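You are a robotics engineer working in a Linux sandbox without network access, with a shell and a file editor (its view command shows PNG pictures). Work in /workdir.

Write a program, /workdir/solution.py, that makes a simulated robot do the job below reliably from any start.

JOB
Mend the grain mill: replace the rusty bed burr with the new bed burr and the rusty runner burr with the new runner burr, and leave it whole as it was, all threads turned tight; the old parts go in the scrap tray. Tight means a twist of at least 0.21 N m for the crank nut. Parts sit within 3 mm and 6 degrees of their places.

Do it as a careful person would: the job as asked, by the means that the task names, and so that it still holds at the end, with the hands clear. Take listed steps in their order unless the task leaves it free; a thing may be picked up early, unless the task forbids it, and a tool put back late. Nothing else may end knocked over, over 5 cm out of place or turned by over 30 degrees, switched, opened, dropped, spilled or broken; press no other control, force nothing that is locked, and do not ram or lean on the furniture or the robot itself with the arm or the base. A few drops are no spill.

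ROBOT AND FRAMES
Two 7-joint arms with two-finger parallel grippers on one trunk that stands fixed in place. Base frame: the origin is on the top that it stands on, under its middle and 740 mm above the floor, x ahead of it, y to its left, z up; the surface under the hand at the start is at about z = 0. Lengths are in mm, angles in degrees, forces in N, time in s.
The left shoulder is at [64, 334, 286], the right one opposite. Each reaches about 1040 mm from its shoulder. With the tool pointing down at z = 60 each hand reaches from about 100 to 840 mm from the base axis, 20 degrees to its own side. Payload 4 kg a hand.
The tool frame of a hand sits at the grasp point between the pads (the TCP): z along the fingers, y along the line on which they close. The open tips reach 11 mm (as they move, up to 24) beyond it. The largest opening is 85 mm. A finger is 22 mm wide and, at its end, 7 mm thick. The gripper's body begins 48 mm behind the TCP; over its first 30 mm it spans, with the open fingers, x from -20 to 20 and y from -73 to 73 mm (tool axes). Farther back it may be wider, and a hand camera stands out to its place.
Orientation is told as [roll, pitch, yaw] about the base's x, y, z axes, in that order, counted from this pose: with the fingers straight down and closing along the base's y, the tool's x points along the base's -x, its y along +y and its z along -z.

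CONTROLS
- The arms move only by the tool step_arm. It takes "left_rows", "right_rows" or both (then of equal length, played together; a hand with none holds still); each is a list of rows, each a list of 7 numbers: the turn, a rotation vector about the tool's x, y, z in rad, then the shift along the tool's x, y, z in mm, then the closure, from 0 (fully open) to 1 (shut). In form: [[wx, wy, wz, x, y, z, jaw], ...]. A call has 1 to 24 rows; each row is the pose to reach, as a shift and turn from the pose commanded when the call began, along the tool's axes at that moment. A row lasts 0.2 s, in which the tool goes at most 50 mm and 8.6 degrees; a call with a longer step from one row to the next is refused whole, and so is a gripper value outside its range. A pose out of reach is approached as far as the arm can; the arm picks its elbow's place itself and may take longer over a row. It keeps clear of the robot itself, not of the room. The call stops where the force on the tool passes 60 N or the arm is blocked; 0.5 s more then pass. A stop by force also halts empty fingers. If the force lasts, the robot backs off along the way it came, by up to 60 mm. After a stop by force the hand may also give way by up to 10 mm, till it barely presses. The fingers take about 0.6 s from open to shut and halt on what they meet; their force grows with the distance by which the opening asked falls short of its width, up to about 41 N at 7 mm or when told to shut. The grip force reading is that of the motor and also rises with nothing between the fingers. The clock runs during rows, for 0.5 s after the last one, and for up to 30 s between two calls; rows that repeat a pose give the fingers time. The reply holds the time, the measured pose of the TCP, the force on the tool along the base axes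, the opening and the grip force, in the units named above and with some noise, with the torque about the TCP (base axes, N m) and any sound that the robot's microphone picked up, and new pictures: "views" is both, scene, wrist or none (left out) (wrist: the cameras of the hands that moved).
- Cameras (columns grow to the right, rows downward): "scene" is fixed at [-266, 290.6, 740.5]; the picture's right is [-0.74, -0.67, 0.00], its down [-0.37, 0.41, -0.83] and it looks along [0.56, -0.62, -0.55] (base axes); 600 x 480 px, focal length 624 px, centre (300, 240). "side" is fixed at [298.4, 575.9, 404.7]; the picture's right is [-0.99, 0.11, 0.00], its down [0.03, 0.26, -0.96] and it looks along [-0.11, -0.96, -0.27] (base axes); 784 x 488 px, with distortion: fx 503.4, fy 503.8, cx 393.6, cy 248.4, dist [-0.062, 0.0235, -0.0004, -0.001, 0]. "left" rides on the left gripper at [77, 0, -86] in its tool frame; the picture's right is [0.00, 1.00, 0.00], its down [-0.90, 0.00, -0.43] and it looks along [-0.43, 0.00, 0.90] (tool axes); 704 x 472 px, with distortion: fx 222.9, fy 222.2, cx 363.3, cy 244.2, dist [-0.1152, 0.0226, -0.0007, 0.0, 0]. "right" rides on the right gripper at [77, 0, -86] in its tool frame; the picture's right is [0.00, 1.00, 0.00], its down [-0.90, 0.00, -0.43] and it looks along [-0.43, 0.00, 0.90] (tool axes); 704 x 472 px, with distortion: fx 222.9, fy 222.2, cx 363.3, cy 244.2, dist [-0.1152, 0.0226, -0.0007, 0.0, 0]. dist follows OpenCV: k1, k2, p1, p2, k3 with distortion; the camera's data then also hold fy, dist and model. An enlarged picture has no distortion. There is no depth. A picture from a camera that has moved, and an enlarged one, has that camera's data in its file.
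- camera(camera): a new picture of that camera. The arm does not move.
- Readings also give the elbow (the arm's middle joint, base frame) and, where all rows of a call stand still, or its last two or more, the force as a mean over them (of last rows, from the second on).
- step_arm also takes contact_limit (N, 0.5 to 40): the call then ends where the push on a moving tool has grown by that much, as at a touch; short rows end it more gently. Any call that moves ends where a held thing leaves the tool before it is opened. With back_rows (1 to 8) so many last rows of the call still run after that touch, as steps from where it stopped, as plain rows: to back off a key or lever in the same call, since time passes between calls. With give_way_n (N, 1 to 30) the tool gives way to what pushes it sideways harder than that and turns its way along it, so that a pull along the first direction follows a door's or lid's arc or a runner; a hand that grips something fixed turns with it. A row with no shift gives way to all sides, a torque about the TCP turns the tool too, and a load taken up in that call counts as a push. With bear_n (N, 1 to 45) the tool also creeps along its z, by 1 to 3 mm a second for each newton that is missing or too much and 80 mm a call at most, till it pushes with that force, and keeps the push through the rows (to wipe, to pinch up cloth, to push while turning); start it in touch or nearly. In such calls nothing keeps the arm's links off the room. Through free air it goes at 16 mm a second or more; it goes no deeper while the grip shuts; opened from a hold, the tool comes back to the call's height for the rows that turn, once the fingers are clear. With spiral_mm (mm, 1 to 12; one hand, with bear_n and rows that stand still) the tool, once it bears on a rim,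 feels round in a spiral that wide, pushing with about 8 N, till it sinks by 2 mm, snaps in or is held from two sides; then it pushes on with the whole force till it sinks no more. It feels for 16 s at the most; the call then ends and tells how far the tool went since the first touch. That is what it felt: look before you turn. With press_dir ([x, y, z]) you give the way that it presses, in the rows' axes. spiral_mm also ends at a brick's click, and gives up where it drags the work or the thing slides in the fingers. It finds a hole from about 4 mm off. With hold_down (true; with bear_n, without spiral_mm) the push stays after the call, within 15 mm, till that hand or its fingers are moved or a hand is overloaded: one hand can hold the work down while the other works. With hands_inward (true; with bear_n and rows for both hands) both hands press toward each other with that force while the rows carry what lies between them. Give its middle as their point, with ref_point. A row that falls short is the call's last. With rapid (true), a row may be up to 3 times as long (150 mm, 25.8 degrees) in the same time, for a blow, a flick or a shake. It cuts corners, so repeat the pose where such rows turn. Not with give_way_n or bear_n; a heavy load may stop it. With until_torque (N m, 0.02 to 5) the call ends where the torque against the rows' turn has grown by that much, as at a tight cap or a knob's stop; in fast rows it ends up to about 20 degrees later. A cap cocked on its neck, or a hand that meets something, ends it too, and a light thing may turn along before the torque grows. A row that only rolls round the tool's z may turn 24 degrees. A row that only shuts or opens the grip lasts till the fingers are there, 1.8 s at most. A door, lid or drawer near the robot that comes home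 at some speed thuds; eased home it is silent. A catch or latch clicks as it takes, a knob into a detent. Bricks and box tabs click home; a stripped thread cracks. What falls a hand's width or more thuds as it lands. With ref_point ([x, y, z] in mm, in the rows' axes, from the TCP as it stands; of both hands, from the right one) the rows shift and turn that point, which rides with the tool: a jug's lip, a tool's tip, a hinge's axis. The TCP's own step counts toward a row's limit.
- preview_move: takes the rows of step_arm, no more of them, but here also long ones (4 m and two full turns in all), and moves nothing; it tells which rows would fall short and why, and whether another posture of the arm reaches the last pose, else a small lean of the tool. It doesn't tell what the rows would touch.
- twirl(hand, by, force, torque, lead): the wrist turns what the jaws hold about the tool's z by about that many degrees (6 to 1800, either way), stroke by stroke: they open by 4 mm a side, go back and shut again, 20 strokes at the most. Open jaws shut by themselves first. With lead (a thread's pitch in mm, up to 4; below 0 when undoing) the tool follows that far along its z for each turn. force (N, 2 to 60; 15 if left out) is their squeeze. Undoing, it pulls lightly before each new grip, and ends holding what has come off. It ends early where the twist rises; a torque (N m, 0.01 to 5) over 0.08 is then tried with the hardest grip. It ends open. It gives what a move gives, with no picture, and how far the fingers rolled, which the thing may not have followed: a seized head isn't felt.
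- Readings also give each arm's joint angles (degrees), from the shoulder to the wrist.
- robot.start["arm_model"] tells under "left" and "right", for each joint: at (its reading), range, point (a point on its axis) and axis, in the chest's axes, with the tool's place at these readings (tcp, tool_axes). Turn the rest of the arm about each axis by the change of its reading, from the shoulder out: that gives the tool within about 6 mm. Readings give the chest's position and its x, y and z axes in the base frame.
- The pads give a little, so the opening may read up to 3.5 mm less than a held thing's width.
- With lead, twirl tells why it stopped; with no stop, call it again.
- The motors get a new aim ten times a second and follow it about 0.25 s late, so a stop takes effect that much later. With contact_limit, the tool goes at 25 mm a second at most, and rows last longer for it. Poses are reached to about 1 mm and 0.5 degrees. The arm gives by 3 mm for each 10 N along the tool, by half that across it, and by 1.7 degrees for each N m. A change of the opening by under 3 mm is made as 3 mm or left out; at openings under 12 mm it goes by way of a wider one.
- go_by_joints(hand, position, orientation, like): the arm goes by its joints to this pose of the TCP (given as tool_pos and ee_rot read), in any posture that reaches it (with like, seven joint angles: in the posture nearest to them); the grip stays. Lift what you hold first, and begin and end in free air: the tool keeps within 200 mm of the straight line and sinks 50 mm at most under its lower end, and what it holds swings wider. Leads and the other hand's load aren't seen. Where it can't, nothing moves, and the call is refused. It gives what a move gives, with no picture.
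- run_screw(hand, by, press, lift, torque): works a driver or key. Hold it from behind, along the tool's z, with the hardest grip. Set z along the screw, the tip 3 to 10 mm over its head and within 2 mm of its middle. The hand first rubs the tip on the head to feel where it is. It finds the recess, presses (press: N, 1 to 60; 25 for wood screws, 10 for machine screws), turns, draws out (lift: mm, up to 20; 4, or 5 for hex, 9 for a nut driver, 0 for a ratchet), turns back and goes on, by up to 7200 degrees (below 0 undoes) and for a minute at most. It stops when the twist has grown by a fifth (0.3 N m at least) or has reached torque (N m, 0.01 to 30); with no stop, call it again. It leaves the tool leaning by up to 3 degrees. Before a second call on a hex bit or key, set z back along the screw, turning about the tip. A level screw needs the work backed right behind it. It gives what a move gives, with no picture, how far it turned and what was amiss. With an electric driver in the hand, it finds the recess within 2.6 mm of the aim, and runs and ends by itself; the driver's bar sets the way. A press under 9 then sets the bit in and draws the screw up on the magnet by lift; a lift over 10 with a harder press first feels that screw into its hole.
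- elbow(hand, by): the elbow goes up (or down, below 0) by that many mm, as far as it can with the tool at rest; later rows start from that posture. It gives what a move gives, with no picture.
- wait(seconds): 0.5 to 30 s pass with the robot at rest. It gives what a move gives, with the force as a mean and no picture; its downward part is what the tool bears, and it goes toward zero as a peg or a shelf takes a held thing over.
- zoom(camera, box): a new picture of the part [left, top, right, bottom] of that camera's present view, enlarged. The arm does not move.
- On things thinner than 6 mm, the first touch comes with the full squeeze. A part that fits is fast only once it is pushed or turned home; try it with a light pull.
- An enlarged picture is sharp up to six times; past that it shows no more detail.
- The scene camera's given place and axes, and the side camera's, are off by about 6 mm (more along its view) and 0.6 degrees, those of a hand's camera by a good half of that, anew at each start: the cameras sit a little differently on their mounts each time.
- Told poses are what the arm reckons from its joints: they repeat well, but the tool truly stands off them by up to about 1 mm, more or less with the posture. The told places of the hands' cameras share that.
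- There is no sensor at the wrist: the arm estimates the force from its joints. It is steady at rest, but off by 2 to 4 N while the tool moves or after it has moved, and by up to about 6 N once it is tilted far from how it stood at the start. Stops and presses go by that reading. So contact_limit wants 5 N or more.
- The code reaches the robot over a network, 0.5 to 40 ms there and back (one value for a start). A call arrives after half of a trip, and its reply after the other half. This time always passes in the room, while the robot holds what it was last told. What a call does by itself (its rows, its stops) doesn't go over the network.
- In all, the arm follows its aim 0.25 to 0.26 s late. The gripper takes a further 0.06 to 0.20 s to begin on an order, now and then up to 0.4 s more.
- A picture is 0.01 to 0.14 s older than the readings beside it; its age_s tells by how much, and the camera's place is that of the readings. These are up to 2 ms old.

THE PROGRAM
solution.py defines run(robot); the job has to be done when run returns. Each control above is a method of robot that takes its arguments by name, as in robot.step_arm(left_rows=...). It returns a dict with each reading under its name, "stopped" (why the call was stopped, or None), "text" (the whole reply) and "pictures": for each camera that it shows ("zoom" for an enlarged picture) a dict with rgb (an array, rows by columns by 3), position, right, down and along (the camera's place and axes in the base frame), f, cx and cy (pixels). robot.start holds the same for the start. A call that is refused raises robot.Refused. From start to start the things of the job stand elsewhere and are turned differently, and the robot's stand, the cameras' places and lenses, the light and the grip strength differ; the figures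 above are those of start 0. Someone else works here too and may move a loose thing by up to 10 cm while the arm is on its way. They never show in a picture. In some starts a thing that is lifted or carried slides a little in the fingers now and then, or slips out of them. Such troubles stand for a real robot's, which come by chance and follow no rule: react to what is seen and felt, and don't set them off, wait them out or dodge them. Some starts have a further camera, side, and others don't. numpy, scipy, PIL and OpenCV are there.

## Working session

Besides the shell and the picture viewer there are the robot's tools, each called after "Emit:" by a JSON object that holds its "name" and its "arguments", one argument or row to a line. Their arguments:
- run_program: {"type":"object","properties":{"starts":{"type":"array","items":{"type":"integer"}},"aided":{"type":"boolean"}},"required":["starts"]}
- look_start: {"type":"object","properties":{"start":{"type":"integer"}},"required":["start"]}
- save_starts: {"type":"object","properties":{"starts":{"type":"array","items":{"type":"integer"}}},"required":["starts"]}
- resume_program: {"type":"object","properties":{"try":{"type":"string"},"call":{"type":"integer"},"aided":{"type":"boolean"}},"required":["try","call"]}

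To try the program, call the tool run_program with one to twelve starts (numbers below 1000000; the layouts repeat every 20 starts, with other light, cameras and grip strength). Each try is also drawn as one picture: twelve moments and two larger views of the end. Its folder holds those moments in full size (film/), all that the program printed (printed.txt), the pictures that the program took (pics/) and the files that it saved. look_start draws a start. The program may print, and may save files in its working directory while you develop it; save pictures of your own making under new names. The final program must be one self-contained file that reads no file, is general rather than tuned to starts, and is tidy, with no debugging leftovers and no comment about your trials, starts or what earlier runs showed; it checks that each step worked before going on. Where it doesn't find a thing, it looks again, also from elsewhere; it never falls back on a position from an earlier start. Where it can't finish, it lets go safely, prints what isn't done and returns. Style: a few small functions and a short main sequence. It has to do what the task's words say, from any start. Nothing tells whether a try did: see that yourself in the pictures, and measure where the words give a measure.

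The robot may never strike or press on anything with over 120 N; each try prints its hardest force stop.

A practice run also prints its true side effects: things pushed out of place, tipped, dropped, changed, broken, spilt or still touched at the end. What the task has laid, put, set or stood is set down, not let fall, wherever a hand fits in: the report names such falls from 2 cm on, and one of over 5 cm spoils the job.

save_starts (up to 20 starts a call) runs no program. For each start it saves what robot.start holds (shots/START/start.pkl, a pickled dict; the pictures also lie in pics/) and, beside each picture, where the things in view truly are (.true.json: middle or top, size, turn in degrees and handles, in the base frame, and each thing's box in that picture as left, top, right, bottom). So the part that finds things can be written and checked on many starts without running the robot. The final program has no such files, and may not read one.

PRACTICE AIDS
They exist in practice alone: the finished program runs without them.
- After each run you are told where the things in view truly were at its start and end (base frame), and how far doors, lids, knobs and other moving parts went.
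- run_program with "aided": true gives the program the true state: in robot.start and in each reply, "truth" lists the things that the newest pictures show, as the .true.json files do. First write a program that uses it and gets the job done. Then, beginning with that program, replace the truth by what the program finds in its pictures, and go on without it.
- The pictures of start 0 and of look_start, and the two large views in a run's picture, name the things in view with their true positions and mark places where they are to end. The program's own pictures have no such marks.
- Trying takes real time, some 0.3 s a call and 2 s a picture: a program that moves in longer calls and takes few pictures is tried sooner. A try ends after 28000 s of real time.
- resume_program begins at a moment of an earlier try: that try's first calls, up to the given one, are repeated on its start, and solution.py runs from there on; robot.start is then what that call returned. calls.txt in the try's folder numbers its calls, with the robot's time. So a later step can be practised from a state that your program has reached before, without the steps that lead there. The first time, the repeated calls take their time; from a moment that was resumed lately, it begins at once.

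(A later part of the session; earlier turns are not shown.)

```bash
cd /workdir && cat src/g_handle.py
```

```text
# ---------------------------------------------------------------- finding and taking a part

GOOD_FIT = 0.25


def sight(arm, part, guess, span, turn=None):
    """Fit a part's outline to a close picture: its score and pose."""
    view = arm.zoom(apply(guess, part.outline[:, :3]), span + 4)
    if view is None:
        return 0.0, guess
    score, found = fit(view, part.outline, guess, span, min(part.period / 2, 45 if turn is None else turn))
    LOG("sight", part.name, "%.2f" % score, P(found), TRUE(part))  # DEV
    OVER(view, part.outline, found, part.name + " %.2f" % score, guess, arm)  # DEV
    return score, found


def likely_place(bench, part, views, tried):
    """The best patch of the part's colour and size, on the table or on the mill: its score, middle and floor."""
    allowed = beside(np.dstack([GRID_X, GRID_Y]), bench.fixtures()).min(2) > 8
    for other in bench.parts:
        if other.colour == part.colour and not other.missing:
            allowed &= ~around(other.pose, 35)
    found, on_mill = [], around(bench.mill, 90)
    for floor, region in ((0, ~around(bench.mill, 70)), (PLATE_Z, on_mill), (160, on_mill)):
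        z, outside = floor + part.middle[2] + 5, 1.8 * part.radius
        marks = [(part.colour, z, ring(0, 0.8 * part.radius), 1), (part.colour, z, ring(outside, outside + 12), -1)]
        for point in tried:
            region = region & ~around(pose(point), 30 * (abs(point[2] - z) < 40))
        score, where = match(views, marks, allowed=allowed & region, agree=2)
        found.append((score, where[:3, 3] + z * UP, floor))
    return max(found, key=lambda place: place[0])


def teeth(views, bed):
    """How plainly the top of a bed burr at this pose shows its 24 teeth; middling if no view faces it."""
    rings = apply(bed, np.array([unit(np.arange(360)).T * radius + 12 * UP for radius in (19, 21, 23, 25)]))
    shades = [np.log(view.sample(view.rgb.astype(np.float32), view.project(rings)) + 10).mean((0, 2))
              for view in views if (view.position - bed[:3, 3]) @ bed[:3, 2] > 70]
    return max((abs(np.fft.rfft(shade))[22:27].max() for shade in shades), default=1.5)


def settled(bench, part, where, views):
    """A fitted pose, set straight where the part must be lying flat or sitting on the spindle."""
    if part in (bench.old_bed, bench.new_bed):
        ways = (where, where @ part.handles[1].foot)
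        LOG("teeth", [(round(lean_of(way)), round(teeth(views, way), 1)) for way in ways])  # DEV
        where = min(ways, key=lean_of) if part is bench.old_bed else max(ways, key=partial(teeth, views))
    if lean_of(where) < 7:
        where = pose(where[:3, 3], yaw_of(where if part.period else part.pose))
        if bench.on_spindle(where):
            where[:2, 3] = bench.mill[:2, 3]
    drop = min(np.array([0, 18, PLATE_Z, part.seat_z]) - part.underside(where), key=abs)
    return shifted(where, drop * (abs(drop) < 3) * UP)


def examine(bench, part, point, floor):
    """Look at a point from three sides; tells whether the part lies there, in whatever attitude."""
    arm, views = bench.left, []
    park(bench, bench.right)
    for _ in range(3):
        if hover(bench, arm, point, views):
            views += filter(None, [arm.zoom(point[None], np.linalg.norm(part.shell - part.middle, axis=1).max() + 30)])
    if len(views) < 2:
        return False
    score, found = fit_freely(views, part, point, floor)
    EXAMINED(bench, part, point, floor, views, score, found)  # DEV
    if score > GOOD_FIT and beside(apply(found, part.middle), bench.fixtures()).min() > 8:
        part.pose, part.missing = settled(bench, part, found, views), False
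    return not part.missing


def search(bench, part):
    """Look for a part where it was last believed to be, then round the mill, then all over the table."""
    arm, last, views, tried = bench.left, part.pose[:3, 3] * [1, 1, 0], [], []
    seat = (apply(bench.seat(part), part.middle) + 8 * UP, part.seat_z)
    park(bench, bench.right)
    if gap(part.pose, bench.mill) < 30 and examine(bench, part, *seat):
        return
    for point in (last, bench.mill[:3, 3], *(arm.from_polar(*lookout)[:3, 3] * [1, 1, 0] for lookout in LOOKOUTS)):
        for _ in range(2):
            hover(bench, arm, point, views[-1:])
            views.append(arm.look())
            SEARCHED(bench, part, views[-1])  # DEV
        for _ in range(2):
            score, place, floor = likely_place(bench, part, views, tried)
            LOG("likely", part.name, "%.2f" % score, np.round(place), TRUE(part))  # DEV
            if score < 0.3:
                break
            if examine(bench, part, place, floor):
                return
            tried.append(place)
    if not examine(bench, part, *seat):
        raise Hopeless(f"the {part.name} was not found")


def comforts(bench, arm, part, width, poses, grips):
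    """How well each grip (columns) suits taking or leaving a part at each of these equally high poses (rows)."""
    poses, floor = np.array(poses), part.underside(poses[0])
    return np.vstack([bench.comfort(arm, part, width, (some[:, None] @ grips).reshape(-1, 4, 4), floor).reshape(len(some), -1)
                      for some in np.array_split(poses, len(poses) // 50 + 1)])


def plan_grip(bench, arm, part, width, grips, goals):
    """The best grip by which a part can be taken and left at one of the goals, or None."""
    taking = comforts(bench, arm, part, width, [part.pose], grips)[0]
    grips, taking = grips[taking > 0], taking[taking > 0]
    if not len(grips) or not goals:
        return None
    ends, leaving = np.array(goals)[:, None] @ grips, comforts(bench, arm, part, width, goals, grips)
    LOG("plan", part.name, arm.side, "grips", len(grips), "pairs", (leaving > 0).sum())  # DEV
    scores = (leaving > 0) * (np.minimum(taking, leaving) + 0.2 * (taking + leaving))
    at = best_in_reach(bench, arm, scores, np.broadcast_to(part.pose @ grips, ends.shape), ends)
    return None if at is None else grips[at[1]]


def clasp(arm, part, width):
    """Shut the fingers on a part; tells whether it is held."""
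    arm.grip(width - 10)
    if not arm.feels(width):
        return False
    arm.part, arm.width, arm.hold = part, width, np.linalg.inv(arm.tool) @ part.pose
    return True


def close_on(arm, part, width, grip):
    """Come down round a part and grip it; tells whether it is held."""
    tool = part.pose @ grip
    touched = arm.move(tool, stride=5, contact_limit=8)
    if not touched or arm.tool[2, 3] < tool[2, 3] + 3:
        arm.settle(shifted(tool, (arm.tool[2, 3] + 1.5 - tool[2, 3]) * touched * UP))
        if clasp(arm, part, width):
            arm.hold[1, 3] = np.linalg.inv(grip)[1, 3]
            return True
        arm.grip(width + 16)
    arm.refused.append(tool)
    arm.rise(part.height + 20)
    return False


def lift_clear(bench, arm):
    """Raise the held part off the spindle or whatever it lies on."""
    where = arm.tool @ arm.hold
    rise = TIP_Z + 10 - where[2, 3] if bench.on_spindle(where) else 30
    if rise > 3 and arm.rise(rise):
        raise Failed(f"the {arm.part.name} is stuck")


def take(bench, arm, part, handle, tilts, goals):
    """Pick a part up so that it can be left at one of the goals; tells whether the arm can."""
    for _ in range(4):
        grip = plan_grip(bench, arm, part, handle.width, handle.grips(tilts=tilts), goals)
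        if grip is None:
            return False
        known, seated = part.pose, bench.on_spindle(part.pose)
        across, height = (known @ grip)[:3, 1], max(TIP_Z + 20 - known[2, 3] - handle.tip_z, 30) if seated else 80
        above = pose(height * (UP - across[2] * across))
        arm.opening = handle.width + 16
        travel(bench, arm, above @ known @ grip)
        score, found = sight(arm, part, known, *((3, 8) if seated else (12, 45) if lean_of(known) < 5 else (5, 4)))
        if score > GOOD_FIT:
            part.pose = shifted(found, known[:3, 3] - found[:3, 3]) if seated else found
        elif not seated and lean_of(known) < 5:
            part.lose(known, "is not where it was")
        if gap(known, part.pose) < 8 and abs(wrap(yaw_of(known) - yaw_of(part.pose))) < 10:
            arm.move(above @ part.pose @ grip)
            if close_on(arm, part, handle.width, grip):
                lift_clear(bench, arm)
                return True
    part.lose(part.pose, "could not be gripped")


def let_go(arm, rise):
    part, arm.part = arm.part, None
    part.pose = arm.tool @ arm.hold
    arm.grip(arm.width + 16)
    arm.rise(rise)


def free_fingers(arm):
    """Set down whatever is between the fingers right where it is, open them and draw back."""
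    arm.part, arm.slipped = None, False
    arm.grip(arm.opening)
    if arm.read("grip_width") > arm.opening + 2:
        arm.move(shifted(arm.tool, (20 - arm.tool[2, 3]) * UP), stride=5, contact_limit=6)
    arm.grip(arm.width + 16)
    arm.rise(80)


# ---------------------------------------------------------------- laying a part down

UPRIGHT = (np.eye(4),)
NEAREST, NEARBY, ANYWHERE = 0, 15, 50   # by how much a spot may be worse than the best


def ways_up(bench, part, where):
    """The attitudes in which to put down a part that lies so: a quarter turn nearer to upright, or else the same."""
    spins = range(0, 360, 180 if part is bench.crank else 60)
    sides = [pose([0, 0, 0], roll=90) @ pose([0, 0, 0], spin) for spin in spins]
    same = [shifted(where, -where[:3, 3])]
    return [sides, same] if lean_of(where) > 150 else [UPRIGHT, same] if lean_of(where) > 45 else [UPRIGHT]


def free_room(bench, part, points):
    """Level distance from a 2-D array of points to all that is not known to be bare table."""
    bare = cv2.distanceTransform(bench.bare.astype(np.uint8), cv2.DIST_L2, 5) * CELL
    cells = ((points[..., :2] - [GRID_X.min(), GRID_Y.min()]) / CELL).astype(np.float32)
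    return np.minimum(cv2.remap(bare, cells, None, cv2.INTER_NEAREST), beside(points, bench.obstacles(part)).min(2))


def free_spots(bench, arm, part, size, spread):
    """Bare spots near the mill, off the way to the tray, where this arm and the left one work with ease."""
    spots = np.dstack([GRID_X, GRID_Y, 0 * GRID_X])[::10, ::10].reshape(-1, 3)
    shunned = bench.fixtures() + (placed(bench.tray, TRAY_SOLIDS) if bench.tray is not None else [])
    room = np.min([free_room(bench, part, spots[None])[0], beside(spots, shunned).min(1) - 35, spots[:, 0] - 40], 0)
    spots, room = spots[room > size + 14], room[room > size + 14]
    if not len(spots):
        raise Failed(f"there is no room for the {part.name}")
    grips = part.handles[0].grips(headings=range(0, 360, 20), tilts=part.tilts[-1:] if arm is bench.left else (0, 20))
    ease = [np.sort(comforts(bench, hand, part, part.handles[0].width, [*map(pose, spots)], grips))[:, -5:].mean(1)
            for hand in {arm, bench.left}]
    worth = 1.5 * np.min(ease, 0) + np.minimum(room - size, 40) / 2 - np.linalg.norm(spots - bench.mill[:3, 3], axis=1) / 12
    chosen = []
    for k in np.argsort(-worth):
        if worth[k] >= worth.max() - spread and all(np.linalg.norm(spots[k] - spot) > 80 for spot in chosen):
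            chosen.append(spots[k])
    return chosen[:14]


def onward_ease(bench, part, poses):
    """How well the left hand can go on with a part from each of these poses: to mount it or to turn it further up."""
    if lean_of(poses[0]) < 45:
        handle = part.handles[0]
        return comforts(bench, bench.left, part, handle.width, poses, handle.grips(tilts=part.tilts[-1:])).max(1)
    goals, ease = free_places(bench, bench.left, part, ways_up(bench, part, poses[0])[0], ANYWHERE), np.zeros(len(poses))
    for handle in part.handles:
        grips = handle.grips()
        leaving = comforts(bench, bench.left, part, handle.width, goals, grips).max(0)
        taking = comforts(bench, bench.left, part, handle.width, poses, grips[leaving > 0])
        ease = np.maximum(ease, np.minimum(taking, leaving[leaving > 0]).max(1, initial=0))
    return np.minimum(ease, 25)


def free_places(bench, arm, part, attitudes=UPRIGHT, spread=NEAREST):
    """Poses for a part on the table, from which the left hand can take it again and go on with it."""
    size = 40 if lean_of(attitudes[0]) > 45 or part is bench.crank else part.radius
    turns = [pose([0, 0, 0], yaw) @ attitude for attitude in attitudes for yaw in range(0, 360, 20)]
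    hulls = carried(np.array(turns), part.shell)
    offsets = (hulls.min(1) + hulls.max(1) * [1, 1, 0]) / [2, 2, 1]
    goals = np.array([shifted(turn, spot - offset) for spot in free_spots(bench, arm, part, size, spread)
                      for turn, offset in zip(turns, offsets)])
    ease = onward_ease(bench, part, goals) - 99 * (free_room(bench, part, carried(goals, part.shell[::2])).min(1) < 10)
    return list(goals[ease >= min(0.7 * ease.max(), ease.max())])


def tray_places(bench, part):
    """Poses in the tray: its far end for the tall runner, any free spot for the bed."""
    if bench.tray is None:
        raise Hopeless("the scrap tray was not found")
    away = np.sign((bench.tray[:3, 3] - bench.left.shoulder) @ bench.tray[:3, 0])
    along = (32, 55) if part is bench.old_runner else (-55, -40, -20, 40, 55)
    spots = apply(bench.tray, np.array([[away * u, v, 4] for u in along for v in (0, -16, 16)]))
    spots = spots[beside(spots, bench.obstacles(part)).min(1) > part.radius + 9]
    return [pose(spot, yaw) for spot in spots for yaw in range(0, 360, 30)]


def best_goal(bench, arm, *choices):
    """The goal at which the arm can best leave what it holds, from the first list that has one."""
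    for goals in filter(None, choices):
        tools = np.array(goals) @ np.linalg.inv(arm.hold)
        scores = bench.comfort(arm, arm.part, arm.width, tools, arm.part.underside(goals[0]) - 1)
        at = best_in_reach(bench, arm, scores, tools)
        if at is not None:
            return goals[at[0]]
    raise Failed(f"the {arm.part.name} cannot be brought to its place")


def stand_off(bench, arm, goal, z, back):
    """Hold the part at a height, short of its goal where there is room, so that the camera sees both."""
    tool = shifted(goal, (z - arm.part.underside(goal)) * UP) @ np.linalg.inv(arm.hold)
    tools = np.array([shifted(tool, -back * k * unit(tool_angles(tool)[0])) for k in (1, 0.7, 0.4, 0)])
    room = np.minimum(clearance(tools, hand_balls(arm.width), bench.obstacles(arm.part)), 4 * arm.reach(tools))
    travel(bench, arm, tools[(np.minimum(room, 20) * arm.trust(tools).round()).argmax()])


def lower(bench, arm, goal):
    """Set the held part down at a goal; tells whether nothing was in the way."""
    part, tool, tipped = arm.part, goal @ np.linalg.inv(arm.hold), lean_of(arm.part.pose) > 45
    travel(bench, arm, shifted(tool, 40 * UP))
    sight(arm, part, arm.tool @ arm.hold, 4, 4)  # DEV
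    arm.move(shifted(tool, -8 * UP), stride=5, contact_limit=6)
    LOG("set down at", P(arm.tool @ arm.hold), "short %.1f" % (arm.tool[2, 3] - tool[2, 3]))  # DEV
    if arm.tool[2, 3] > tool[2, 3] + 9:
        arm.refused.append(tool)
        arm.rise(40)
        return False
    let_go(arm, 70)
    score, part.pose = sight(arm, part, goal, 10, 10)
    part.missing = tipped or score < GOOD_FIT
    if part.missing and not examine(bench, part, apply(goal, part.middle), 0):
        part.lose(goal, "is not where it was put")
    return True


def looks_bare(bench, arm, goal):
    """Look past the held part at its goal; a hand that leans far cannot see it and has to feel."""
    if abs(tool_angles(goal @ np.linalg.inv(arm.hold))[1]) > 40 or lean_of(goal) > 45:
        return True
    stand_off(bench, arm, goal, 110, arm.part.radius + 14)
    wood = arm.look().shows("wood", apply(goal, arm.part.core[None]) * [1, 1, 0]).mean()
    LOG("spot wood %.2f" % wood)  # DEV
    return wood > 0.4


def lay_aside(bench, arm, *choices):
    """Put the held part on the table, at a goal from the first list that has one in reach."""
    goal = best_goal(bench, arm, *choices)
    if not looks_bare(bench, arm, goal) or not lower(bench, arm, goal):
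        bench.bare &= ~around(goal, 40)
        raise Failed(f"something lies where the {arm.part.name} was to go")


def lay_in_tray(bench, arm):
    """See where the tray stands now, and set the held part down in it."""
    for z, back in ((140, 110), (250, 140)):
        stand_off(bench, arm, best_goal(bench, arm, tray_places(bench, arm.part)), z, back)
        view = arm.look()
        score, tray = fit(view, TRAY_RIM, bench.tray, 105, 15)
        steel = view.shows("steel", apply(tray, TRAY_RIM[None, :, :3] * 0.7)).mean()
        LOG("tray again %.2f steel %.2f" % (score, steel), P(tray))  # DEV
        if score > 0.3 and steel > 0.3:
            bench.tray = tray
            if lower(bench, arm, best_goal(bench, arm, tray_places(bench, arm.part))):
                return
    raise Failed("no free place was found in the scrap tray")


# ---------------------------------------------------------------- putting a part on the spindle

def seats(bench, part):
    """Where a part may go; the crank has to suit the runner's square as it stands."""
    if part is bench.crank:
        return [bench.seat(part) @ pose([0, 0, 0], wrap(yaw_of(bench.new_runner.pose) - part.yaw, 90))]
    step = 10 if part is bench.nut else part.period or 360
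    return [bench.seat(part) @ pose([0, 0, 0], yaw) for yaw in range(0, 360, step)]


def aim(bench, arm, goal):
    """Measure the held part against the spindle's tip: the tool pose that puts it at its goal."""
    part = arm.part
    stand_off(bench, arm, goal, TIP_Z + 10, part.radius + 14)
    score, found = sight(arm, part, arm.tool @ arm.hold, 6, 6)
    if score < GOOD_FIT:
        raise Failed(f"the {part.name} has shifted in the fingers")
    arm.hold = np.linalg.inv(arm.tool) @ found
    tip = pose(bench.mill[:3, 3] + TIP_Z * UP)
    view = arm.zoom(tip[None, :3, 3], 14)
    score, tip = fit(view, TIP, tip, 2.5)
    LOG("tip %.2f" % score, np.round(tip[:2, 3] - bench.mill[:2, 3], 2))  # DEV
    if score > 0.4:
        goal = shifted(goal, (tip[:3, 3] - goal[:3, 3]) * [1, 1, 0])
    return goal @ np.linalg.inv(arm.hold)


def press_down(arm, force, rows=None, **options):
    down = (-UP @ arm.tool[:3, :3]).tolist()
    arm.step(rows or arm.rows([arm.tool] * 5), bear_n=force, press_dir=down, **options)


def swung(arm, yaw):
    """The tool pose that turns the held part about its own axis."""
    middle = (arm.tool @ arm.hold)[:3, 3]
    return pose(middle, yaw) @ pose(-middle) @ arm.tool


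def slide_on(bench, arm, tool):
    """Lower the held part along the spindle to this tool pose; tells whether it got there."""
    def short():
        return arm.tool[2, 3] - tool[2, 3]
    above = shifted(tool, short() * UP)
    arm.move(above, stride=20)
    arm.settle(above)
    for _ in range(4):
        arm.move(shifted(arm.tool, -(short() + 4) * UP), stride=5, contact_limit=8)
        LOG("short %.1f" % short())  # DEV
        sight(arm, arm.part, arm.tool @ arm.hold, 3, 3)  # DEV
        if short() < 1.5:
            return True
        before = short()
        press_down(arm, 10, spiral_mm=2.5)
        LOG("after spiral short %.1f" % short())  # DEV
        if short() > before - 2 and arm.part.period:
            press_down(arm, 8, arm.rows([swung(arm, yaw) for yaw in (1.5, 3, 4.5, 3, 0, -1.5, -3, -4.5, -3, 0)]))
            LOG("after wiggle short %.1f" % short())  # DEV
        if short() < 1.5:
            return True
        if short() > before - 2:
            return False
    return False


def put_on(bench, arm, rest=0.0):
    """Put the held part on the spindle, down to rest above its seat."""
    for _ in range(2):
        goal = best_goal(bench, arm, seats(bench, arm.part))
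        if slide_on(bench, arm, shifted(aim(bench, arm, goal), rest * UP)):
            return
        lift_clear(bench, arm)
    raise Failed(f"the {arm.part.name} does not go on")


def square_up(arm):
    """Turn the seated part that is still held to how it was."""
    score, found = sight(arm, arm.part, arm.tool @ arm.hold, 3, 8)
    off = wrap(arm.part.yaw + 1 - yaw_of(found), arm.part.period)
    if score > GOOD_FIT and abs(off) > 1.5:
        arm.move(swung(arm, off), stride=5)
```

```bash
cd /workdir && cat src/h_job.py; cat build.py mockall.sh
```

```text
# ---------------------------------------------------------------- the crank nut

PITCH = 1.25
THREAD = 7.5        # how far the nut rises till it is off
STROKE = 170.0


def nut_rise(bench):
    return max(bench.nut.pose[2, 3] - bench.nut.seat_z, 0)


def nut_grip(bench, turn):
    """The grip on the nut with the hand turned from straight ahead."""
    heading = bearing(bench.mill[:3, 3] - bench.left.shoulder) + turn - yaw_of(bench.nut.pose)
    return bench.nut.handles[0].grips(headings=[heading], tilts=[0])[0]


def roll(arm, angle, rise, **options):
    """Roll the hand clockwise about its own axis."""
    count = int(abs(angle) / 24) + 1
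    jaw = 1 - arm.opening / 85
    return arm.step([[0, 0, np.radians(angle) * k / count, 0, 0, -rise * k / count, jaw] for k in range(1, count + 1)], **options)


def stroke(bench, angle, **options):
    """Take the nut anew and turn it along its thread, clockwise by angle; tells whether it was stopped."""
    arm, nut, turn = bench.left, bench.nut, np.sign(angle) * STROKE / 2
    width, grip = nut.handles[0].width, nut_grip(bench, turn)
    if arm.part:
        arm.part = None
        arm.grip(width + 10)
        roll(arm, arm.polar(arm.tool)[3] - turn, (nut.pose @ grip)[2, 3] - arm.tool[2, 3])
        arm.settle(nut.pose @ grip)
        held = clasp(arm, nut, width)
    else:
        arm.opening = width + 16
        travel(bench, arm, shifted(nut.pose @ grip, 35 * UP))
        held = close_on(arm, nut, width, grip)
    if not held:
        nut.lose(nut.pose, "is not on the spindle")
    rise = nut_rise(bench)
    stopped = roll(arm, angle, max(-PITCH * angle / 360, -rise), **options)
    rise = np.clip(rise - PITCH * (turn - arm.polar(arm.tool)[3]) / 360, 0, THREAD)
    nut.pose = shifted(bench.seat(nut), rise * UP)
    LOG("rise %.2f" % rise)  # DEV
    return stopped


def comes_free(arm):
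    """Try the held nut with a light pull."""
    tool, before = arm.tool, arm.read("contact_force")[2]
    arm.move(shifted(tool, 4 * UP), shifted(tool, 4 * UP))
    LOG("pull %.1f" % (arm.read("contact_force")[2] - before))  # DEV
    if arm.read("contact_force")[2] - before > -5:
        return True
    arm.move(tool)
    return False


def unscrew(bench):
    for _ in range(28):
        stroke(bench, -STROKE)
        if nut_rise(bench) > THREAD - 0.01 and comes_free(bench.left):
            return lift_clear(bench, bench.left)
    raise Failed("the crank nut does not come off")


def is_tight(bench):
    """Turn the held nut on till the fingers slide round it, then measure the twist that it bears."""
    arm = bench.left
    stroke(bench, 45)
    arm.part, arm.opening = None, 45.0
    arm.call("twirl", hand=arm.side, by=90, force=60, torque=0.27, lead=PITCH)
    tight = "torque asked" in (arm.reading["stopped"] or "")
    arm.rise(40)
    return tight


def screw_on(bench):
    for _ in range(28):
        near = nut_rise(bench) < 1.5
        stopped = stroke(bench, STROKE, **({"until_torque": 0.35} if near else {}))
        if (stopped or nut_rise(bench) == 0) and is_tight(bench):
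            bench.nut.pose = bench.seat(bench.nut)
            return
    raise Failed("the crank nut does not get tight")


# ---------------------------------------------------------------- the steps of the job

def fetch(bench, part):
    """Bring a part, with either hand and any grip, nearer to standing where the left hand takes it well."""
    spreads = (ANYWHERE,) if lean_of(part.pose) > 45 else (NEARBY, ANYWHERE)
    for (arm, other), spread in product(((bench.left, bench.right), (bench.right, bench.left)), spreads):
        park(bench, other)
        for attitudes in ways_up(bench, part, part.pose):
            goals = free_places(bench, arm, part, attitudes, spread)
            if any(take(bench, arm, part, handle, handle.tilts, goals) for handle in part.handles):
                return lay_aside(bench, arm, goals)
    raise Failed(f"the {part.name} is out of reach")


def pick_up(bench, part, goals):
    """Get a part into the left hand so that it can be left at one of the goals."""
    for _ in range(7):
        park(bench, bench.right)
        if lean_of(part.pose) < 5 and take(bench, bench.left, part, part.handles[0], part.tilts, goals):
            return
        fetch(bench, part)
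    raise Failed(f"the {part.name} cannot be taken as it must")


def take_off(bench, part):
    """Take a part off the mill and stand it on the table."""
    for _ in range(7):
        if lean_of(part.pose) < 5 and part.pose[2, 3] < 3:
            return
        if not bench.on_spindle(part.pose):
            fetch(bench, part)
            continue
        goals = free_places(bench, bench.left, part)
        if part is bench.nut:
            unscrew(bench)
        else:
            pick_up(bench, part, goals)
        lay_aside(bench, bench.left, goals)
    raise Failed(f"the {part.name} does not stand on the table")


def scrap(bench, part):
    """Put a part into the tray."""
    goals = tray_places(bench, part)
    if (abs(part.hull(np.linalg.inv(bench.tray) @ part.pose)[:, :2]) > [101, 61]).any():
        pick_up(bench, part, goals)
        lay_in_tray(bench, bench.left)


def mount(bench, part):
    """Put a part on its seat in the mill."""
    arm = bench.left
    pick_up(bench, part, seats(bench, part))
    put_on(bench, arm)
    if part is bench.crank:
        square_up(arm)
    let_go(arm, TIP_Z + 20 - part.seat_z - part.handles[0].tip_z)
    seat = pose(bench.seat(part)[:3, 3], yaw_of(part.pose))
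    score, found = sight(arm, part, seat, 3, 8)
    part.pose = pose(seat[:3, 3], yaw_of(found))
    if score < GOOD_FIT:
        part.lose(seat, "is not on its seat")


def fasten(bench, nut):
    """Put the nut on the spindle and turn it tight."""
    if not bench.on_spindle(nut.pose):
        pick_up(bench, nut, seats(bench, nut))
        put_on(bench, bench.left, THREAD)
        nut.pose = shifted(bench.seat(nut), THREAD * UP)
    screw_on(bench)


def empty_hands(bench):
    """After a mishap, put down whatever is held."""
    for arm in (bench.left, bench.right):
        if arm.slipped:
            free_fingers(arm)
        elif arm.part and bench.on_spindle(arm.tool @ arm.hold) and arm.part.underside(arm.tool @ arm.hold) < TIP_Z:
            part = arm.part
            part.pose, part.missing = arm.tool @ arm.hold, True
            free_fingers(arm)
        elif arm.part:
            ways = ways_up(bench, arm.part, arm.part.pose)
            lay_aside(bench, arm, *(free_places(bench, arm, arm.part, way, spread) for way in ways for spread in (NEARBY, ANYWHERE)))


def persist(bench, action, *parts):
    """Do a step, starting it anew after a mishap."""
    for attempt in range(7):
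        try:
            empty_hands(bench)
            if any(part.missing for part in parts):
                search(bench, *parts)
            elif attempt and bench.mill is not None:
                park(bench, bench.left)
            return action(bench, *parts)
        except Failed as mishap:
            print(mishap)
            LOG("MISHAP", mishap)  # DEV
    raise Hopeless("it keeps going wrong")


def give_up(bench):
    """Put down whatever is held and draw the hands back."""
    try:
        empty_hands(bench)
    except (Failed, Hopeless):
        for arm in (bench.left, bench.right):
            if arm.part or arm.slipped:
                free_fingers(arm)


def run(robot):
    bench = Bench(Arm(robot, "left"), Arm(robot, "right"))
    steps = [(take_off, bench.nut), (take_off, bench.crank), (take_off, bench.hopper),
             (scrap, bench.old_runner), (scrap, bench.old_bed),
             (mount, bench.new_bed), (mount, bench.new_runner),
             (mount, bench.hopper), (mount, bench.crank), (fasten, bench.nut)]
    try:
        persist(bench, survey)
        while steps:
            STAGE(bench, *steps[0])  # DEV
            persist(bench, *steps[0])
            steps.pop(0)
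            bench.left.refused.clear()
        bench.left.rise(60)
        EXTRA(bench.left)  # DEV
        print("the mill is mended")
    except Hopeless as trouble:
        print(f"{trouble}; not done:", ", ".join(f"{action.__name__} {part.name}" for action, part in steps))
        EXTRA(bench.left)  # DEV
        give_up(bench)
    print("t", bench.left.reading["t"])  # DEV
import sys,glob,re
dev=len(sys.argv)>1
out=''
for f in sorted(glob.glob('src/[a-y]_*.py')):
    if f.endswith('_dev.py') and not dev: continue
    out+=open(f).read().rstrip('\n')+'\n\n\n'
if not dev: out=''.join(l for l in out.splitlines(True) if not l.rstrip().endswith('# DEV'))
out=out.rstrip('\n')+'\n'
if len(sys.argv)>2: out+='\n'+open(sys.argv[2]).read()
open('solution.py','w').write(out)
compile(out,'solution.py','exec'); print(len(out.splitlines()),'lines')
(python3 t_mock.py 0 1 2 3 4 5 6 7 8 9 > tmp/m1.txt 2>&1 & python3 t_mock.py 10 11 12 13 14 15 16 17 18 19 > tmp/m2.txt 2>&1; wait); cat tmp/m1.txt tmp/m2.txt | grep -v "^t " | paste - - | sed 's/the mill is mended/ok/' | cut -c1-220
```

```bash
cd /workdir && python3 build.py dev && time sh mockall.sh
```

```text
1621 lines
0 ok	    calls 208 reach 99 5s cl:34 hl:34 rr:32 rb:21 nb:20 nr:34 hl:34 cl:34 cn:43 travel 20.0
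1 ok	    calls 221 reach 99 6s cl:35 hl:34 rr:32 rb:21 nb:49 nb:21 nr:34 hl:34 cl:35 cn:43 travel 20.0
2 ok	    calls 223 reach 99 10s cl:34 hl:34 rr:32 rb:21 nb:43 nb:22 nr:33 hl:34 cl:34 cn:43 travel 20.0
3 ok	    calls 222 reach 99 7s cl:34 hl:34 rr:32 rb:20 nb:48 nb:21 nr:31 hl:34 cl:34 cn:43 travel 20.0
4 ok	    calls 210 reach 99 6s cl:36 hl:34 rr:31 rb:20 nb:20 nr:35 hl:34 cl:36 cn:43 travel 20.0
5 ok	    calls 222 reach 99 7s cl:36 hl:33 rr:32 rb:21 nb:43 nb:22 nr:31 hl:33 cl:36 cn:43 travel 20.0
6 ok	    calls 223 reach 99 25s cl:36 hl:33 rr:31 rb:20 nb:23 nb:23 nr:34 hl:33 cl:36 cn:42 travel 10.0
7 ok	    calls 220 reach 99 7s cl:36 hl:34 rr:32 rb:21 nb:45 nb:21 nr:35 hl:34 cl:36 cn:43 travel 20.0
8 ok	    calls 225 reach 99 23s cl:36 hl:34 rr:31 rb:20 nb:42 nb:21 nr:34 hl:34 cl:36 cn:43 travel 20.0
9 ok	    calls 224 reach 99 13s cl:36 hl:34 rr:30 rb:20 nb:48 nb:21 nr:34 hl:34 cl:36 cn:43 travel 20.0
10 ok	    calls 219 reach 99 6s cl:36 hl:34 rr:32 rb:21 nb:33 nb:22 nr:33 hl:34 cl:36 cn:42 travel 20.0
11 ok	    calls 224 reach 99 7s cl:34 hl:34 rr:32 rb:20 nb:26 nb:23 nr:34 hl:34 cl:34 cn:43 travel 20.0
12 ok	    calls 221 reach 99 7s cl:35 hl:34 rr:32 rb:21 nb:50 nb:22 nr:35 hl:34 cl:35 cn:43 travel 20.0
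13 ok	    calls 223 reach 99 9s cl:36 hl:34 rr:31 rb:20 nb:33 nb:23 nr:35 hl:34 cl:36 cn:43 travel 20.0
14 ok	    calls 221 reach 99 8s cl:36 hl:34 rr:31 rb:20 nb:29 nb:21 nr:35 hl:34 cl:36 cn:43 travel 20.0
15 ok	    calls 221 reach 99 8s cl:36 hl:34 rr:32 rb:21 nb:50 nb:21 nr:34 hl:34 cl:36 cn:43 travel 20.0
16 ok	    calls 220 reach 99 6s cl:34 hl:33 rr:32 rb:20 nb:41 nb:23 nr:34 hl:33 cl:34 cn:43 travel 20.0
17 ok	    calls 221 reach 99 6s cl:36 hl:34 rr:32 rb:21 nb:29 nb:22 nr:25 hl:34 cl:36 cn:43 travel 20.0
18 ok	    calls 221 reach 99 7s cl:35 hl:34 rr:32 rb:21 nb:50 nb:21 nr:35 hl:34 cl:36 cn:43 travel 20.0
19 ok	    calls 224 reach 99 9s cl:36 hl:34 rr:31 rb:20 nb:34 nb:23 nr:30 hl:34 cl:36 cn:43 travel 20.0
real	1m50.255s
user	2m59.362s
sys	0m1.674s
```

```bash
cd /workdir && rm -rf tmp/src_v4 && cp -r src tmp/src_v4
```

```text
(no output)
```

Emit:
{"name": "run_program", "arguments": {
  "starts": [202,203,204,205,206,208,209,212,214,217,218,220],
  "aided": false
}}

```text
start 202: the program ran to its end; ended at 589 s after 345 calls; force stops 0; side effects: none; picture: runs/014_start202/film.png
truly, at the start (base frame, mm): new bed burr middle [104.0, -111.0, 6.0], turned -122.0 degrees; new runner burr middle [355.0, -53.0, 34.0], turned -69.0 degrees; mill hopper middle [240.0, -180.0, 120.0], turned -90.0 degrees; mill crank middle [240.0, -221.0, 182.0], turned -90.0 degrees; crank nut middle [240.0, -180.0, 181.0], turned -90.0 degrees; rusty runner burr middle [240.0, -180.0, 138.0], turned -90.0 degrees; scrap tray top [280.0, -470.0, 4.0], turned -90.0 degrees; mill leaflet middle [542.0, -248.0, 133.0], turned -90.0 degrees; votive candle middle [370.0, 100.0, 20.0], turned 101.0 degrees; scrap tray middle [280.0, -470.0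, 11.0], turned -90.0 degrees
truly, at the end (base frame, mm): new runner burr middle [240.0, -180.0, 138.0], turned -90.0 degrees; mill hopper middle [240.0, -181.0, 120.0], turned -89.0 degrees; mill crank middle [239.0, -221.0, 182.0], turned -91.0 degrees; crank nut middle [240.0, -180.0, 181.0], turned -112.0 degrees; rusty bed burr middle [281.0, -417.0, 10.0], turned -150.0 degrees; rusty runner burr middle [281.0, -503.0, 38.0], turned -61.0 degrees; scrap tray top [280.0, -470.0, 4.0], turned -90.0 degrees; mill leaflet middle [542.0, -248.0, 133.0], turned -90.0 degrees; scrap tray middle [280.0, -470.0, 11.0], turned -90.0 degrees; votive candle middle [370.0, 100.0, 20.0], turned 101.0 degrees
the mill is mended
t 588.5

start 203: the program ran to its end; ended at 672 s after 391 calls; force stops 0; side effects: none; picture: runs/014_start203/film.png
truly, at the start (base frame, mm): new bed burr middle [152.0, 208.0, 6.0], turned -58.0 degrees; new runner burr middle [320.0, 261.0, 34.0], turned 21.0 degrees; mill hopper middle [340.0, 70.0, 120.0], turned -90.0 degrees; mill crank middle [340.0, 29.0, 182.0], turned -90.0 degrees; crank nut middle [340.0, 70.0, 181.0], turned -90.0 degrees; rusty runner burr middle [340.0, 70.0, 138.0], turned -90.0 degrees; scrap tray top [380.0, -220.0, 4.0], turned -90.0 degrees; mill leaflet middle [579.0, -13.0, 133.0], turned -86.0 degrees; scrap tray middle [380.0, -220.0, 11.0], turned -90.0 degrees
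truly, at the end (base frame, mm): new bed burr middle [340.0, 70.0, 98.0], turned 91.0 degrees; new runner burr middle [340.0, 71.0, 138.0], turned -89.0 degrees; mill hopper middle [339.0, 70.0, 120.0], turned -91.0 degrees; mill crank middle [340.0, 30.0, 182.0], turned -91.0 degrees; crank nut middle [340.0, 70.0, 181.0], turned -167.0 degrees; rusty bed burr middle [379.0, -181.0, 10.0], turned -179.0 degrees; rusty runner burr middle [363.0, -251.0, 38.0], turned 150.0 degrees; scrap tray top [380.0, -220.0, 4.0], turned -90.0 degrees; mill leaflet middle [579.0, -13.0, 133.0], turned -86.0 degrees; scrap tray middle [380.0, -220.0, 11.0], turned -90.0 degrees; votive candle middle [470.0, 350.0, 20.0], turned 101.0 degrees
the new bed burr slipped in the fingers
the new bed burr slipped in the fingers
the mill is mended
t 672.3

start 204: the program ran to its end; ended at 770 s after 423 calls; force stops 0; side effects: none; picture: runs/014_start204/film.png
truly, at the start (base frame, mm): new bed burr middle [9.0, -130.0, 6.0], turned 57.0 degrees; new runner burr middle [237.0, 37.0, 34.0], turned 92.0 degrees; mill hopper middle [190.0, -130.0, 120.0], turned -90.0 degrees; mill crank middle [190.0, -171.0, 182.0], turned -90.0 degrees; crank nut middle [190.0, -130.0, 181.0], turned -90.0 degrees; rusty runner burr middle [190.0, -130.0, 138.0], turned -90.0 degrees; scrap tray top [230.0, -420.0, 4.0], turned -90.0 degrees; mill leaflet middle [469.0, -257.0, 133.0], turned -88.0 degrees
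truly, at the end (base frame, mm): new bed burr middle [190.0, -130.0, 98.0], turned -178.0 degrees; new runner burr middle [190.0, -129.0, 138.0], turned 90.0 degrees; mill hopper middle [189.0, -130.0, 120.0], turned -90.0 degrees; mill crank middle [189.0, -170.0, 182.0], turned -91.0 degrees; crank nut middle [190.0, -130.0, 181.0], turned -59.0 degrees; rusty bed burr middle [233.0, -379.0, 10.0], turned -150.0 degrees; rusty runner burr middle [233.0, -452.0, 38.0], turned -94.0 degrees; scrap tray top [230.0, -420.0, 4.0], turned -90.0 degrees; mill leaflet middle [469.0, -257.0, 133.0], turned -88.0 degrees; scrap tray middle [230.0, -420.0, 11.0], turned -90.0 degrees; votive candle middle [320.0, 150.0, 20.0], turned 101.0 degrees
the new bed burr is not where it was
the new bed burr does not go on
the new bed burr slipped in the fingers
the mill is mended
t 769.5

start 205: the program ran to its end; ended at 723 s after 407 calls; force stops 0; side effects: none; picture: runs/014_start205/film.png
truly, at the start (base frame, mm): new bed burr middle [214.0, -25.0, 6.0], turned -20.0 degrees; new runner burr middle [33.0, -121.0, 34.0], turned 72.0 degrees; mill hopper middle [190.0, -180.0, 120.0], turned -90.0 degrees; mill crank middle [190.0, -221.0, 182.0], turned -90.0 degrees; crank nut middle [190.0, -180.0, 181.0], turned -90.0 degrees; rusty runner burr middle [190.0, -180.0, 138.0], turned -90.0 degrees; scrap tray top [230.0, -470.0, 4.0], turned -90.0 degrees; mill leaflet middle [479.0, -185.0, 133.0], turned -92.0 degrees; scrap tray middle [230.0, -470.0, 11.0], turned -90.0 degrees; votive candle middle [320.0, 100.0, 20.0], turned 101.0 degrees
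truly, at the end (base frame, mm): new bed burr middle [190.0, -180.0, 98.0], turned -180.0 degrees; new runner burr middle [190.0, -180.0, 138.0], turned 92.0 degrees; mill hopper middle [190.0, -179.0, 120.0], turned -97.0 degrees; mill crank middle [191.0, -221.0, 182.0], turned -88.0 degrees; crank nut middle [190.0, -180.0, 181.0], turned -92.0 degrees; rusty bed burr middle [232.0, -414.0, 10.0], turned -61.0 degrees; rusty runner burr middle [234.0, -501.0, 38.0], turned -60.0 degrees; scrap tray top [230.0, -470.0, 4.0], turned -90.0 degrees; mill leaflet middle [479.0, -185.0, 133.0], turned -92.0 degrees; scrap tray middle [230.0, -470.0, 11.0], turned -90.0 degrees; votive candle middle [320.0, 100.0, 20.0], turned 101.0 degrees
the new bed burr has shifted in the fingers
the hopper slipped in the fingers
the mill is mended
t 722.7

start 206: the program ran to its end; ended at 214 s after 116 calls; force stops 0; side effects: none; picture: runs/014_start206/film.png
truly, at the start (base frame, mm): new bed burr middle [43.0, -205.0, 6.0], turned -35.0 degrees; new runner burr middle [234.0, -192.0, 34.0], turned -39.0 degrees; mill hopper middle [140.0, -80.0, 120.0], turned -90.0 degrees; mill crank middle [140.0, -121.0, 182.0], turned -90.0 degrees; crank nut middle [140.0, -80.0, 181.0], turned -90.0 degrees; rusty runner burr middle [140.0, -80.0, 138.0], turned -90.0 degrees; scrap tray top [180.0, -370.0, 4.0], turned -90.0 degrees; mill leaflet middle [426.0, -17.0, 133.0], turned -88.0 degrees
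truly, at the end (base frame, mm): new bed burr middle [43.0, -205.0, 6.0], turned -35.0 degrees; new runner burr middle [234.0, -192.0, 34.0], turned -39.0 degrees; mill hopper middle [140.0, -80.0, 120.0], turned -90.0 degrees; mill crank middle [149.0, 63.0, 20.0], turned 20.0 degrees; crank nut middle [251.0, 45.0, 8.0], turned -122.0 degrees; rusty runner burr middle [140.0, -80.0, 138.0], turned -90.0 degrees; scrap tray top [180.0, -370.0, 4.0], turned -90.0 degrees; votive candle middle [270.0, 200.0, 20.0], turned 101.0 degrees; mill leaflet middle [426.0, -17.0, 133.0], turned -88.0 degrees; stoneware mug middle [270.0, 380.0, 46.0], turned 166.0 degrees; scrap tray middle [180.0, -370.0, 11.0], turned -90.0 degrees
something lies where the crank was to go
something lies where the crank was to go
something lies where the crank was to go
the crank cannot be brought to its place
the crank cannot be brought to its place
the crank cannot be brought to its place
the crank cannot be brought to its place
it keeps going wrong; not done: take_off crank, take_off hopper, scrap rusty runner burr, scrap rusty bed burr, mount new bed burr, mount new runner burr, mount hopper, mount crank, fasten crank nut
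t 213.8

start 208: the program ran to its end; ended at 1370 s after 743 calls; force stops 0; side effects: none; picture: runs/014_start208/film.png
truly, at the start (base frame, mm): new bed burr middle [69.0, 142.0, 6.0], turned 174.0 degrees; new runner burr middle [262.0, 114.0, 34.0], turned 20.0 degrees; mill hopper middle [140.0, -30.0, 120.0], turned -90.0 degrees; mill crank middle [140.0, -71.0, 182.0], turned -90.0 degrees; crank nut middle [140.0, -30.0, 181.0], turned -90.0 degrees; rusty runner burr middle [140.0, -30.0, 138.0], turned -90.0 degrees; scrap tray top [180.0, -320.0, 4.0], turned -90.0 degrees; mill leaflet middle [425.0, -139.0, 133.0], turned -88.0 degrees
truly, at the end (base frame, mm): new bed burr middle [140.0, -30.0, 98.0], turned 179.0 degrees; new runner burr middle [140.0, -29.0, 138.0], turned -91.0 degrees; mill hopper middle [140.0, -30.0, 120.0], turned -94.0 degrees; mill crank middle [140.0, -71.0, 180.0], turned -91.0 degrees; crank nut middle [451.0, 518.0, 15.0], turned 78.0 degrees; rusty bed burr middle [181.0, -281.0, 10.0], turned 180.0 degrees; rusty runner burr middle [181.0, -352.0, 38.0], turned -176.0 degrees; scrap tray top [180.0, -320.0, 4.0], turned -90.0 degrees; scrap tray middle [180.0, -320.0, 11.0], turned -90.0 degrees; mill leaflet middle [425.0, -139.0, 133.0], turned -88.0 degrees; votive candle middle [270.0, 250.0, 20.0], turned 101.0 degrees
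the new bed burr is not where it was
the new bed burr slipped in the fingers
the new bed burr has shifted in the fingers
the hopper is not where it was
the crank nut is not where it was
the crank nut slipped in the fingers
the crank nut slipped in the fingers
the crank nut is not where it was put
the crank nut was not found; not done: fasten crank nut
t 1359.6

start 209: the program ran to its end; ended at 618 s after 342 calls; force stops 0; side effects: none; picture: runs/014_start209/film.png
truly, at the start (base frame, mm): new bed burr middle [156.0, 249.0, 6.0], turned 57.0 degrees; new runner burr middle [292.0, 77.0, 34.0], turned 176.0 degrees; mill hopper middle [240.0, -80.0, 120.0], turned -90.0 degrees; mill crank middle [240.0, -121.0, 182.0], turned -90.0 degrees; crank nut middle [240.0, -80.0, 181.0], turned -90.0 degrees; rusty runner burr middle [240.0, -80.0, 138.0], turned -90.0 degrees; scrap tray top [280.0, -370.0, 4.0], turned -90.0 degrees; mill leaflet middle [462.0, -72.0, 133.0], turned -90.0 degrees; votive candle middle [370.0, 200.0, 20.0], turned 101.0 degrees
truly, at the end (base frame, mm): new bed burr middle [240.0, -80.0, 98.0], turned -89.0 degrees; new runner burr middle [240.0, -80.0, 138.0], turned 92.0 degrees; mill hopper middle [240.0, -79.0, 120.0], turned -90.0 degrees; mill crank middle [241.0, -120.0, 182.0], turned -89.0 degrees; crank nut middle [240.0, -80.0, 181.0], turned -150.0 degrees; rusty bed burr middle [284.0, -329.0, 10.0], turned -148.0 degrees; rusty runner burr middle [283.0, -401.0, 38.0], turned -56.0 degrees; scrap tray top [280.0, -370.0, 4.0], turned -90.0 degrees; mill leaflet middle [462.0, -72.0, 133.0], turned -90.0 degrees; scrap tray middle [280.0, -370.0, 11.0], turned -90.0 degrees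; votive candle middle [370.0, 200.0, 20.0], turned 101.0 degrees
the mill is mended
t 617.7

start 212: the program ran to its end; ended at 589 s after 343 calls; force stops 0; side effects: none; picture: runs/014_start212/film.png
truly, at the start (base frame, mm): new bed burr middle [154.0, 90.0, 6.0], turned 110.0 degrees; new runner burr middle [373.0, 27.0, 34.0], turned 127.0 degrees; mill hopper middle [290.0, -130.0, 120.0], turned -90.0 degrees; mill crank middle [290.0, -171.0, 182.0], turned -90.0 degrees; crank nut middle [290.0, -130.0, 181.0], turned -90.0 degrees; rusty runner burr middle [290.0, -130.0, 138.0], turned -90.0 degrees; scrap tray top [330.0, -420.0, 4.0], turned -90.0 degrees; mill leaflet middle [557.0, -136.0, 133.0], turned -82.0 degrees; scrap tray middle [330.0, -420.0, 11.0], turned -90.0 degrees; votive candle middle [420.0, 150.0, 20.0], turned 101.0 degrees
truly, at the end (base frame, mm): new bed burr middle [290.0, -130.0, 98.0], turned 90.0 degrees; new runner burr middle [290.0, -129.0, 138.0], turned 90.0 degrees; mill hopper middle [290.0, -130.0, 120.0], turned -91.0 degrees; mill crank middle [290.0, -170.0, 182.0], turned -90.0 degrees; crank nut middle [290.0, -130.0, 181.0], turned -159.0 degrees; rusty bed burr middle [331.0, -365.0, 10.0], turned -150.0 degrees; rusty runner burr middle [332.0, -450.0, 38.0], turned -150.0 degrees; scrap tray top [330.0, -420.0, 4.0], turned -90.0 degrees; mill leaflet middle [557.0, -136.0, 133.0], turned -82.0 degrees; scrap tray middle [330.0, -420.0, 11.0], turned -90.0 degrees; votive candle middle [420.0, 150.0, 20.0], turned 101.0 degrees
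the mill is mended
t 589.3

start 214: the program ran to its end; ended at 800 s after 455 calls; force stops 0; side effects: none; picture: runs/014_start214/film.png
truly, at the start (base frame, mm): new bed burr middle [249.0, 198.0, 6.0], turned -146.0 degrees; new runner burr middle [369.0, 132.0, 34.0], turned 169.0 degrees; mill hopper middle [240.0, -30.0, 120.0], turned -90.0 degrees; mill crank middle [240.0, -71.0, 182.0], turned -90.0 degrees; crank nut middle [240.0, -30.0, 181.0], turned -90.0 degrees; rusty runner burr middle [240.0, -30.0, 138.0], turned -90.0 degrees; scrap tray top [280.0, -320.0, 4.0], turned -90.0 degrees; mill leaflet middle [500.0, -146.0, 133.0], turned -78.0 degrees; scrap tray middle [280.0, -320.0, 11.0], turned -90.0 degrees; votive candle middle [370.0, 250.0, 20.0], turned 101.0 degrees
truly, at the end (base frame, mm): new bed burr middle [240.0, -30.0, 98.0], turned 0.0 degrees; new runner burr middle [240.0, -30.0, 138.0], turned 90.0 degrees; mill hopper middle [241.0, -30.0, 120.0], turned -87.0 degrees; mill crank middle [240.0, -71.0, 182.0], turned -91.0 degrees; crank nut middle [240.0, -30.0, 181.0], turned -134.0 degrees; rusty bed burr middle [282.0, -293.0, 10.0], turned -153.0 degrees; rusty runner burr middle [281.0, -362.0, 38.0], turned -148.0 degrees; scrap tray top [279.0, -331.0, 4.0], turned -92.0 degrees; mill leaflet middle [500.0, -146.0, 133.0], turned -78.0 degrees; votive candle middle [370.0, 250.0, 20.0], turned 101.0 degrees; scrap tray middle [279.0, -331.0, 11.0], turned -92.0 degrees
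the hopper slipped in the fingers
the new bed burr is not where it was
the new bed burr could not be gripped
the mill is mended
t 800.1

start 217: the program ran to its end; ended at 604 s after 338 calls; force stops 0; side effects: none; picture: runs/014_start217/film.png
truly, at the start (base frame, mm): new bed burr middle [207.0, 81.0, 6.0], turned -47.0 degrees; new runner burr middle [103.0, -22.0, 34.0], turned 38.0 degrees; mill hopper middle [240.0, -130.0, 120.0], turned -90.0 degrees; mill crank middle [240.0, -171.0, 182.0], turned -90.0 degrees; crank nut middle [240.0, -130.0, 181.0], turned -90.0 degrees; rusty runner burr middle [240.0, -130.0, 138.0], turned -90.0 degrees; scrap tray top [280.0, -420.0, 4.0], turned -90.0 degrees; scrap tray middle [280.0, -420.0, 11.0], turned -90.0 degrees; mill leaflet middle [525.0, -231.0, 133.0], turned -94.0 degrees
truly, at the end (base frame, mm): new bed burr middle [240.0, -130.0, 98.0], turned -179.0 degrees; new runner burr middle [240.0, -130.0, 138.0], turned 92.0 degrees; mill hopper middle [240.0, -131.0, 120.0], turned -89.0 degrees; mill crank middle [240.0, -170.0, 182.0], turned -90.0 degrees; crank nut middle [240.0, -130.0, 181.0], turned -143.0 degrees; rusty bed burr middle [283.0, -379.0, 10.0], turned -150.0 degrees; rusty runner burr middle [282.0, -475.0, 38.0], turned -150.0 degrees; scrap tray top [280.0, -420.0, 4.0], turned -90.0 degrees; mill leaflet middle [525.0, -231.0, 133.0], turned -94.0 degrees; scrap tray middle [280.0, -420.0, 11.0], turned -90.0 degrees; votive candle middle [370.0, 150.0, 20.0], turned 101.0 degrees
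the mill is mended
t 603.8

start 218: the program ran to its end; ended at 653 s after 366 calls; force stops 0; side effects: none; picture: runs/014_start218/film.png
truly, at the start (base frame, mm): new bed burr middle [174.0, 11.0, 6.0], turned -42.0 degrees; new runner burr middle [388.0, 31.0, 34.0], turned 158.0 degrees; mill hopper middle [290.0, -130.0, 120.0], turned -90.0 degrees; mill crank middle [290.0, -171.0, 182.0], turned -90.0 degrees; crank nut middle [290.0, -130.0, 181.0], turned -90.0 degrees; rusty runner burr middle [290.0, -130.0, 138.0], turned -90.0 degrees; scrap tray top [330.0, -420.0, 4.0], turned -90.0 degrees; mill leaflet middle [577.0, -53.0, 133.0], turned -88.0 degrees; scrap tray middle [330.0, -420.0, 11.0], turned -90.0 degrees
truly, at the end (base frame, mm): new bed burr middle [290.0, -130.0, 98.0], turned -91.0 degrees; new runner burr middle [290.0, -129.0, 138.0], turned -176.0 degrees; mill hopper middle [290.0, -129.0, 120.0], turned -92.0 degrees; mill crank middle [292.0, -170.0, 182.0], turned -87.0 degrees; crank nut middle [290.0, -130.0, 181.0], turned -146.0 degrees; rusty bed burr middle [332.0, -364.0, 10.0], turned -149.0 degrees; rusty runner burr middle [332.0, -449.0, 38.0], turned -151.0 degrees; scrap tray top [330.0, -420.0, 4.0], turned -90.0 degrees; mill leaflet middle [577.0, -53.0, 133.0], turned -88.0 degrees; scrap tray middle [330.0, -420.0, 11.0], turned -90.0 degrees; votive candle middle [420.0, 150.0, 20.0], turned 101.0 degrees
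the crank nut slipped in the fingers
the mill is mended
t 653.2

start 220: the program ran to its end; ended at 571 s after 320 calls; force stops 0; side effects: none; picture: runs/014_start220/film.png
truly, at the start (base frame, mm): new bed burr middle [305.0, -182.0, 6.0], turned -132.0 degrees; new runner burr middle [311.0, -84.0, 34.0], turned -96.0 degrees; mill hopper middle [190.0, -180.0, 120.0], turned -90.0 degrees; mill crank middle [190.0, -221.0, 182.0], turned -90.0 degrees; crank nut middle [190.0, -180.0, 181.0], turned -90.0 degrees; rusty runner burr middle [190.0, -180.0, 138.0], turned -90.0 degrees; scrap tray top [230.0, -470.0, 4.0], turned -90.0 degrees; mill leaflet middle [475.0, -85.0, 133.0], turned -85.0 degrees; votive candle middle [320.0, 100.0, 20.0], turned 101.0 degrees
truly, at the end (base frame, mm): new bed burr middle [190.0, -180.0, 98.0], turned -89.0 degrees; new runner burr middle [190.0, -180.0, 138.0], turned 180.0 degrees; mill hopper middle [191.0, -180.0, 120.0], turned -90.0 degrees; mill crank middle [190.0, -221.0, 182.0], turned -91.0 degrees; crank nut middle [190.0, -180.0, 181.0], turned -112.0 degrees; rusty bed burr middle [234.0, -416.0, 10.0], turned -60.0 degrees; rusty runner burr middle [234.0, -502.0, 38.0], turned -61.0 degrees; scrap tray top [230.0, -470.0, 4.0], turned -90.0 degrees; mill leaflet middle [475.0, -85.0, 133.0], turned -85.0 degrees; scrap tray middle [230.0, -470.0, 11.0], turned -90.0 degrees; votive candle middle [320.0, 100.0, 20.0], turned 101.0 degrees
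the mill is mended
t 570.5
```

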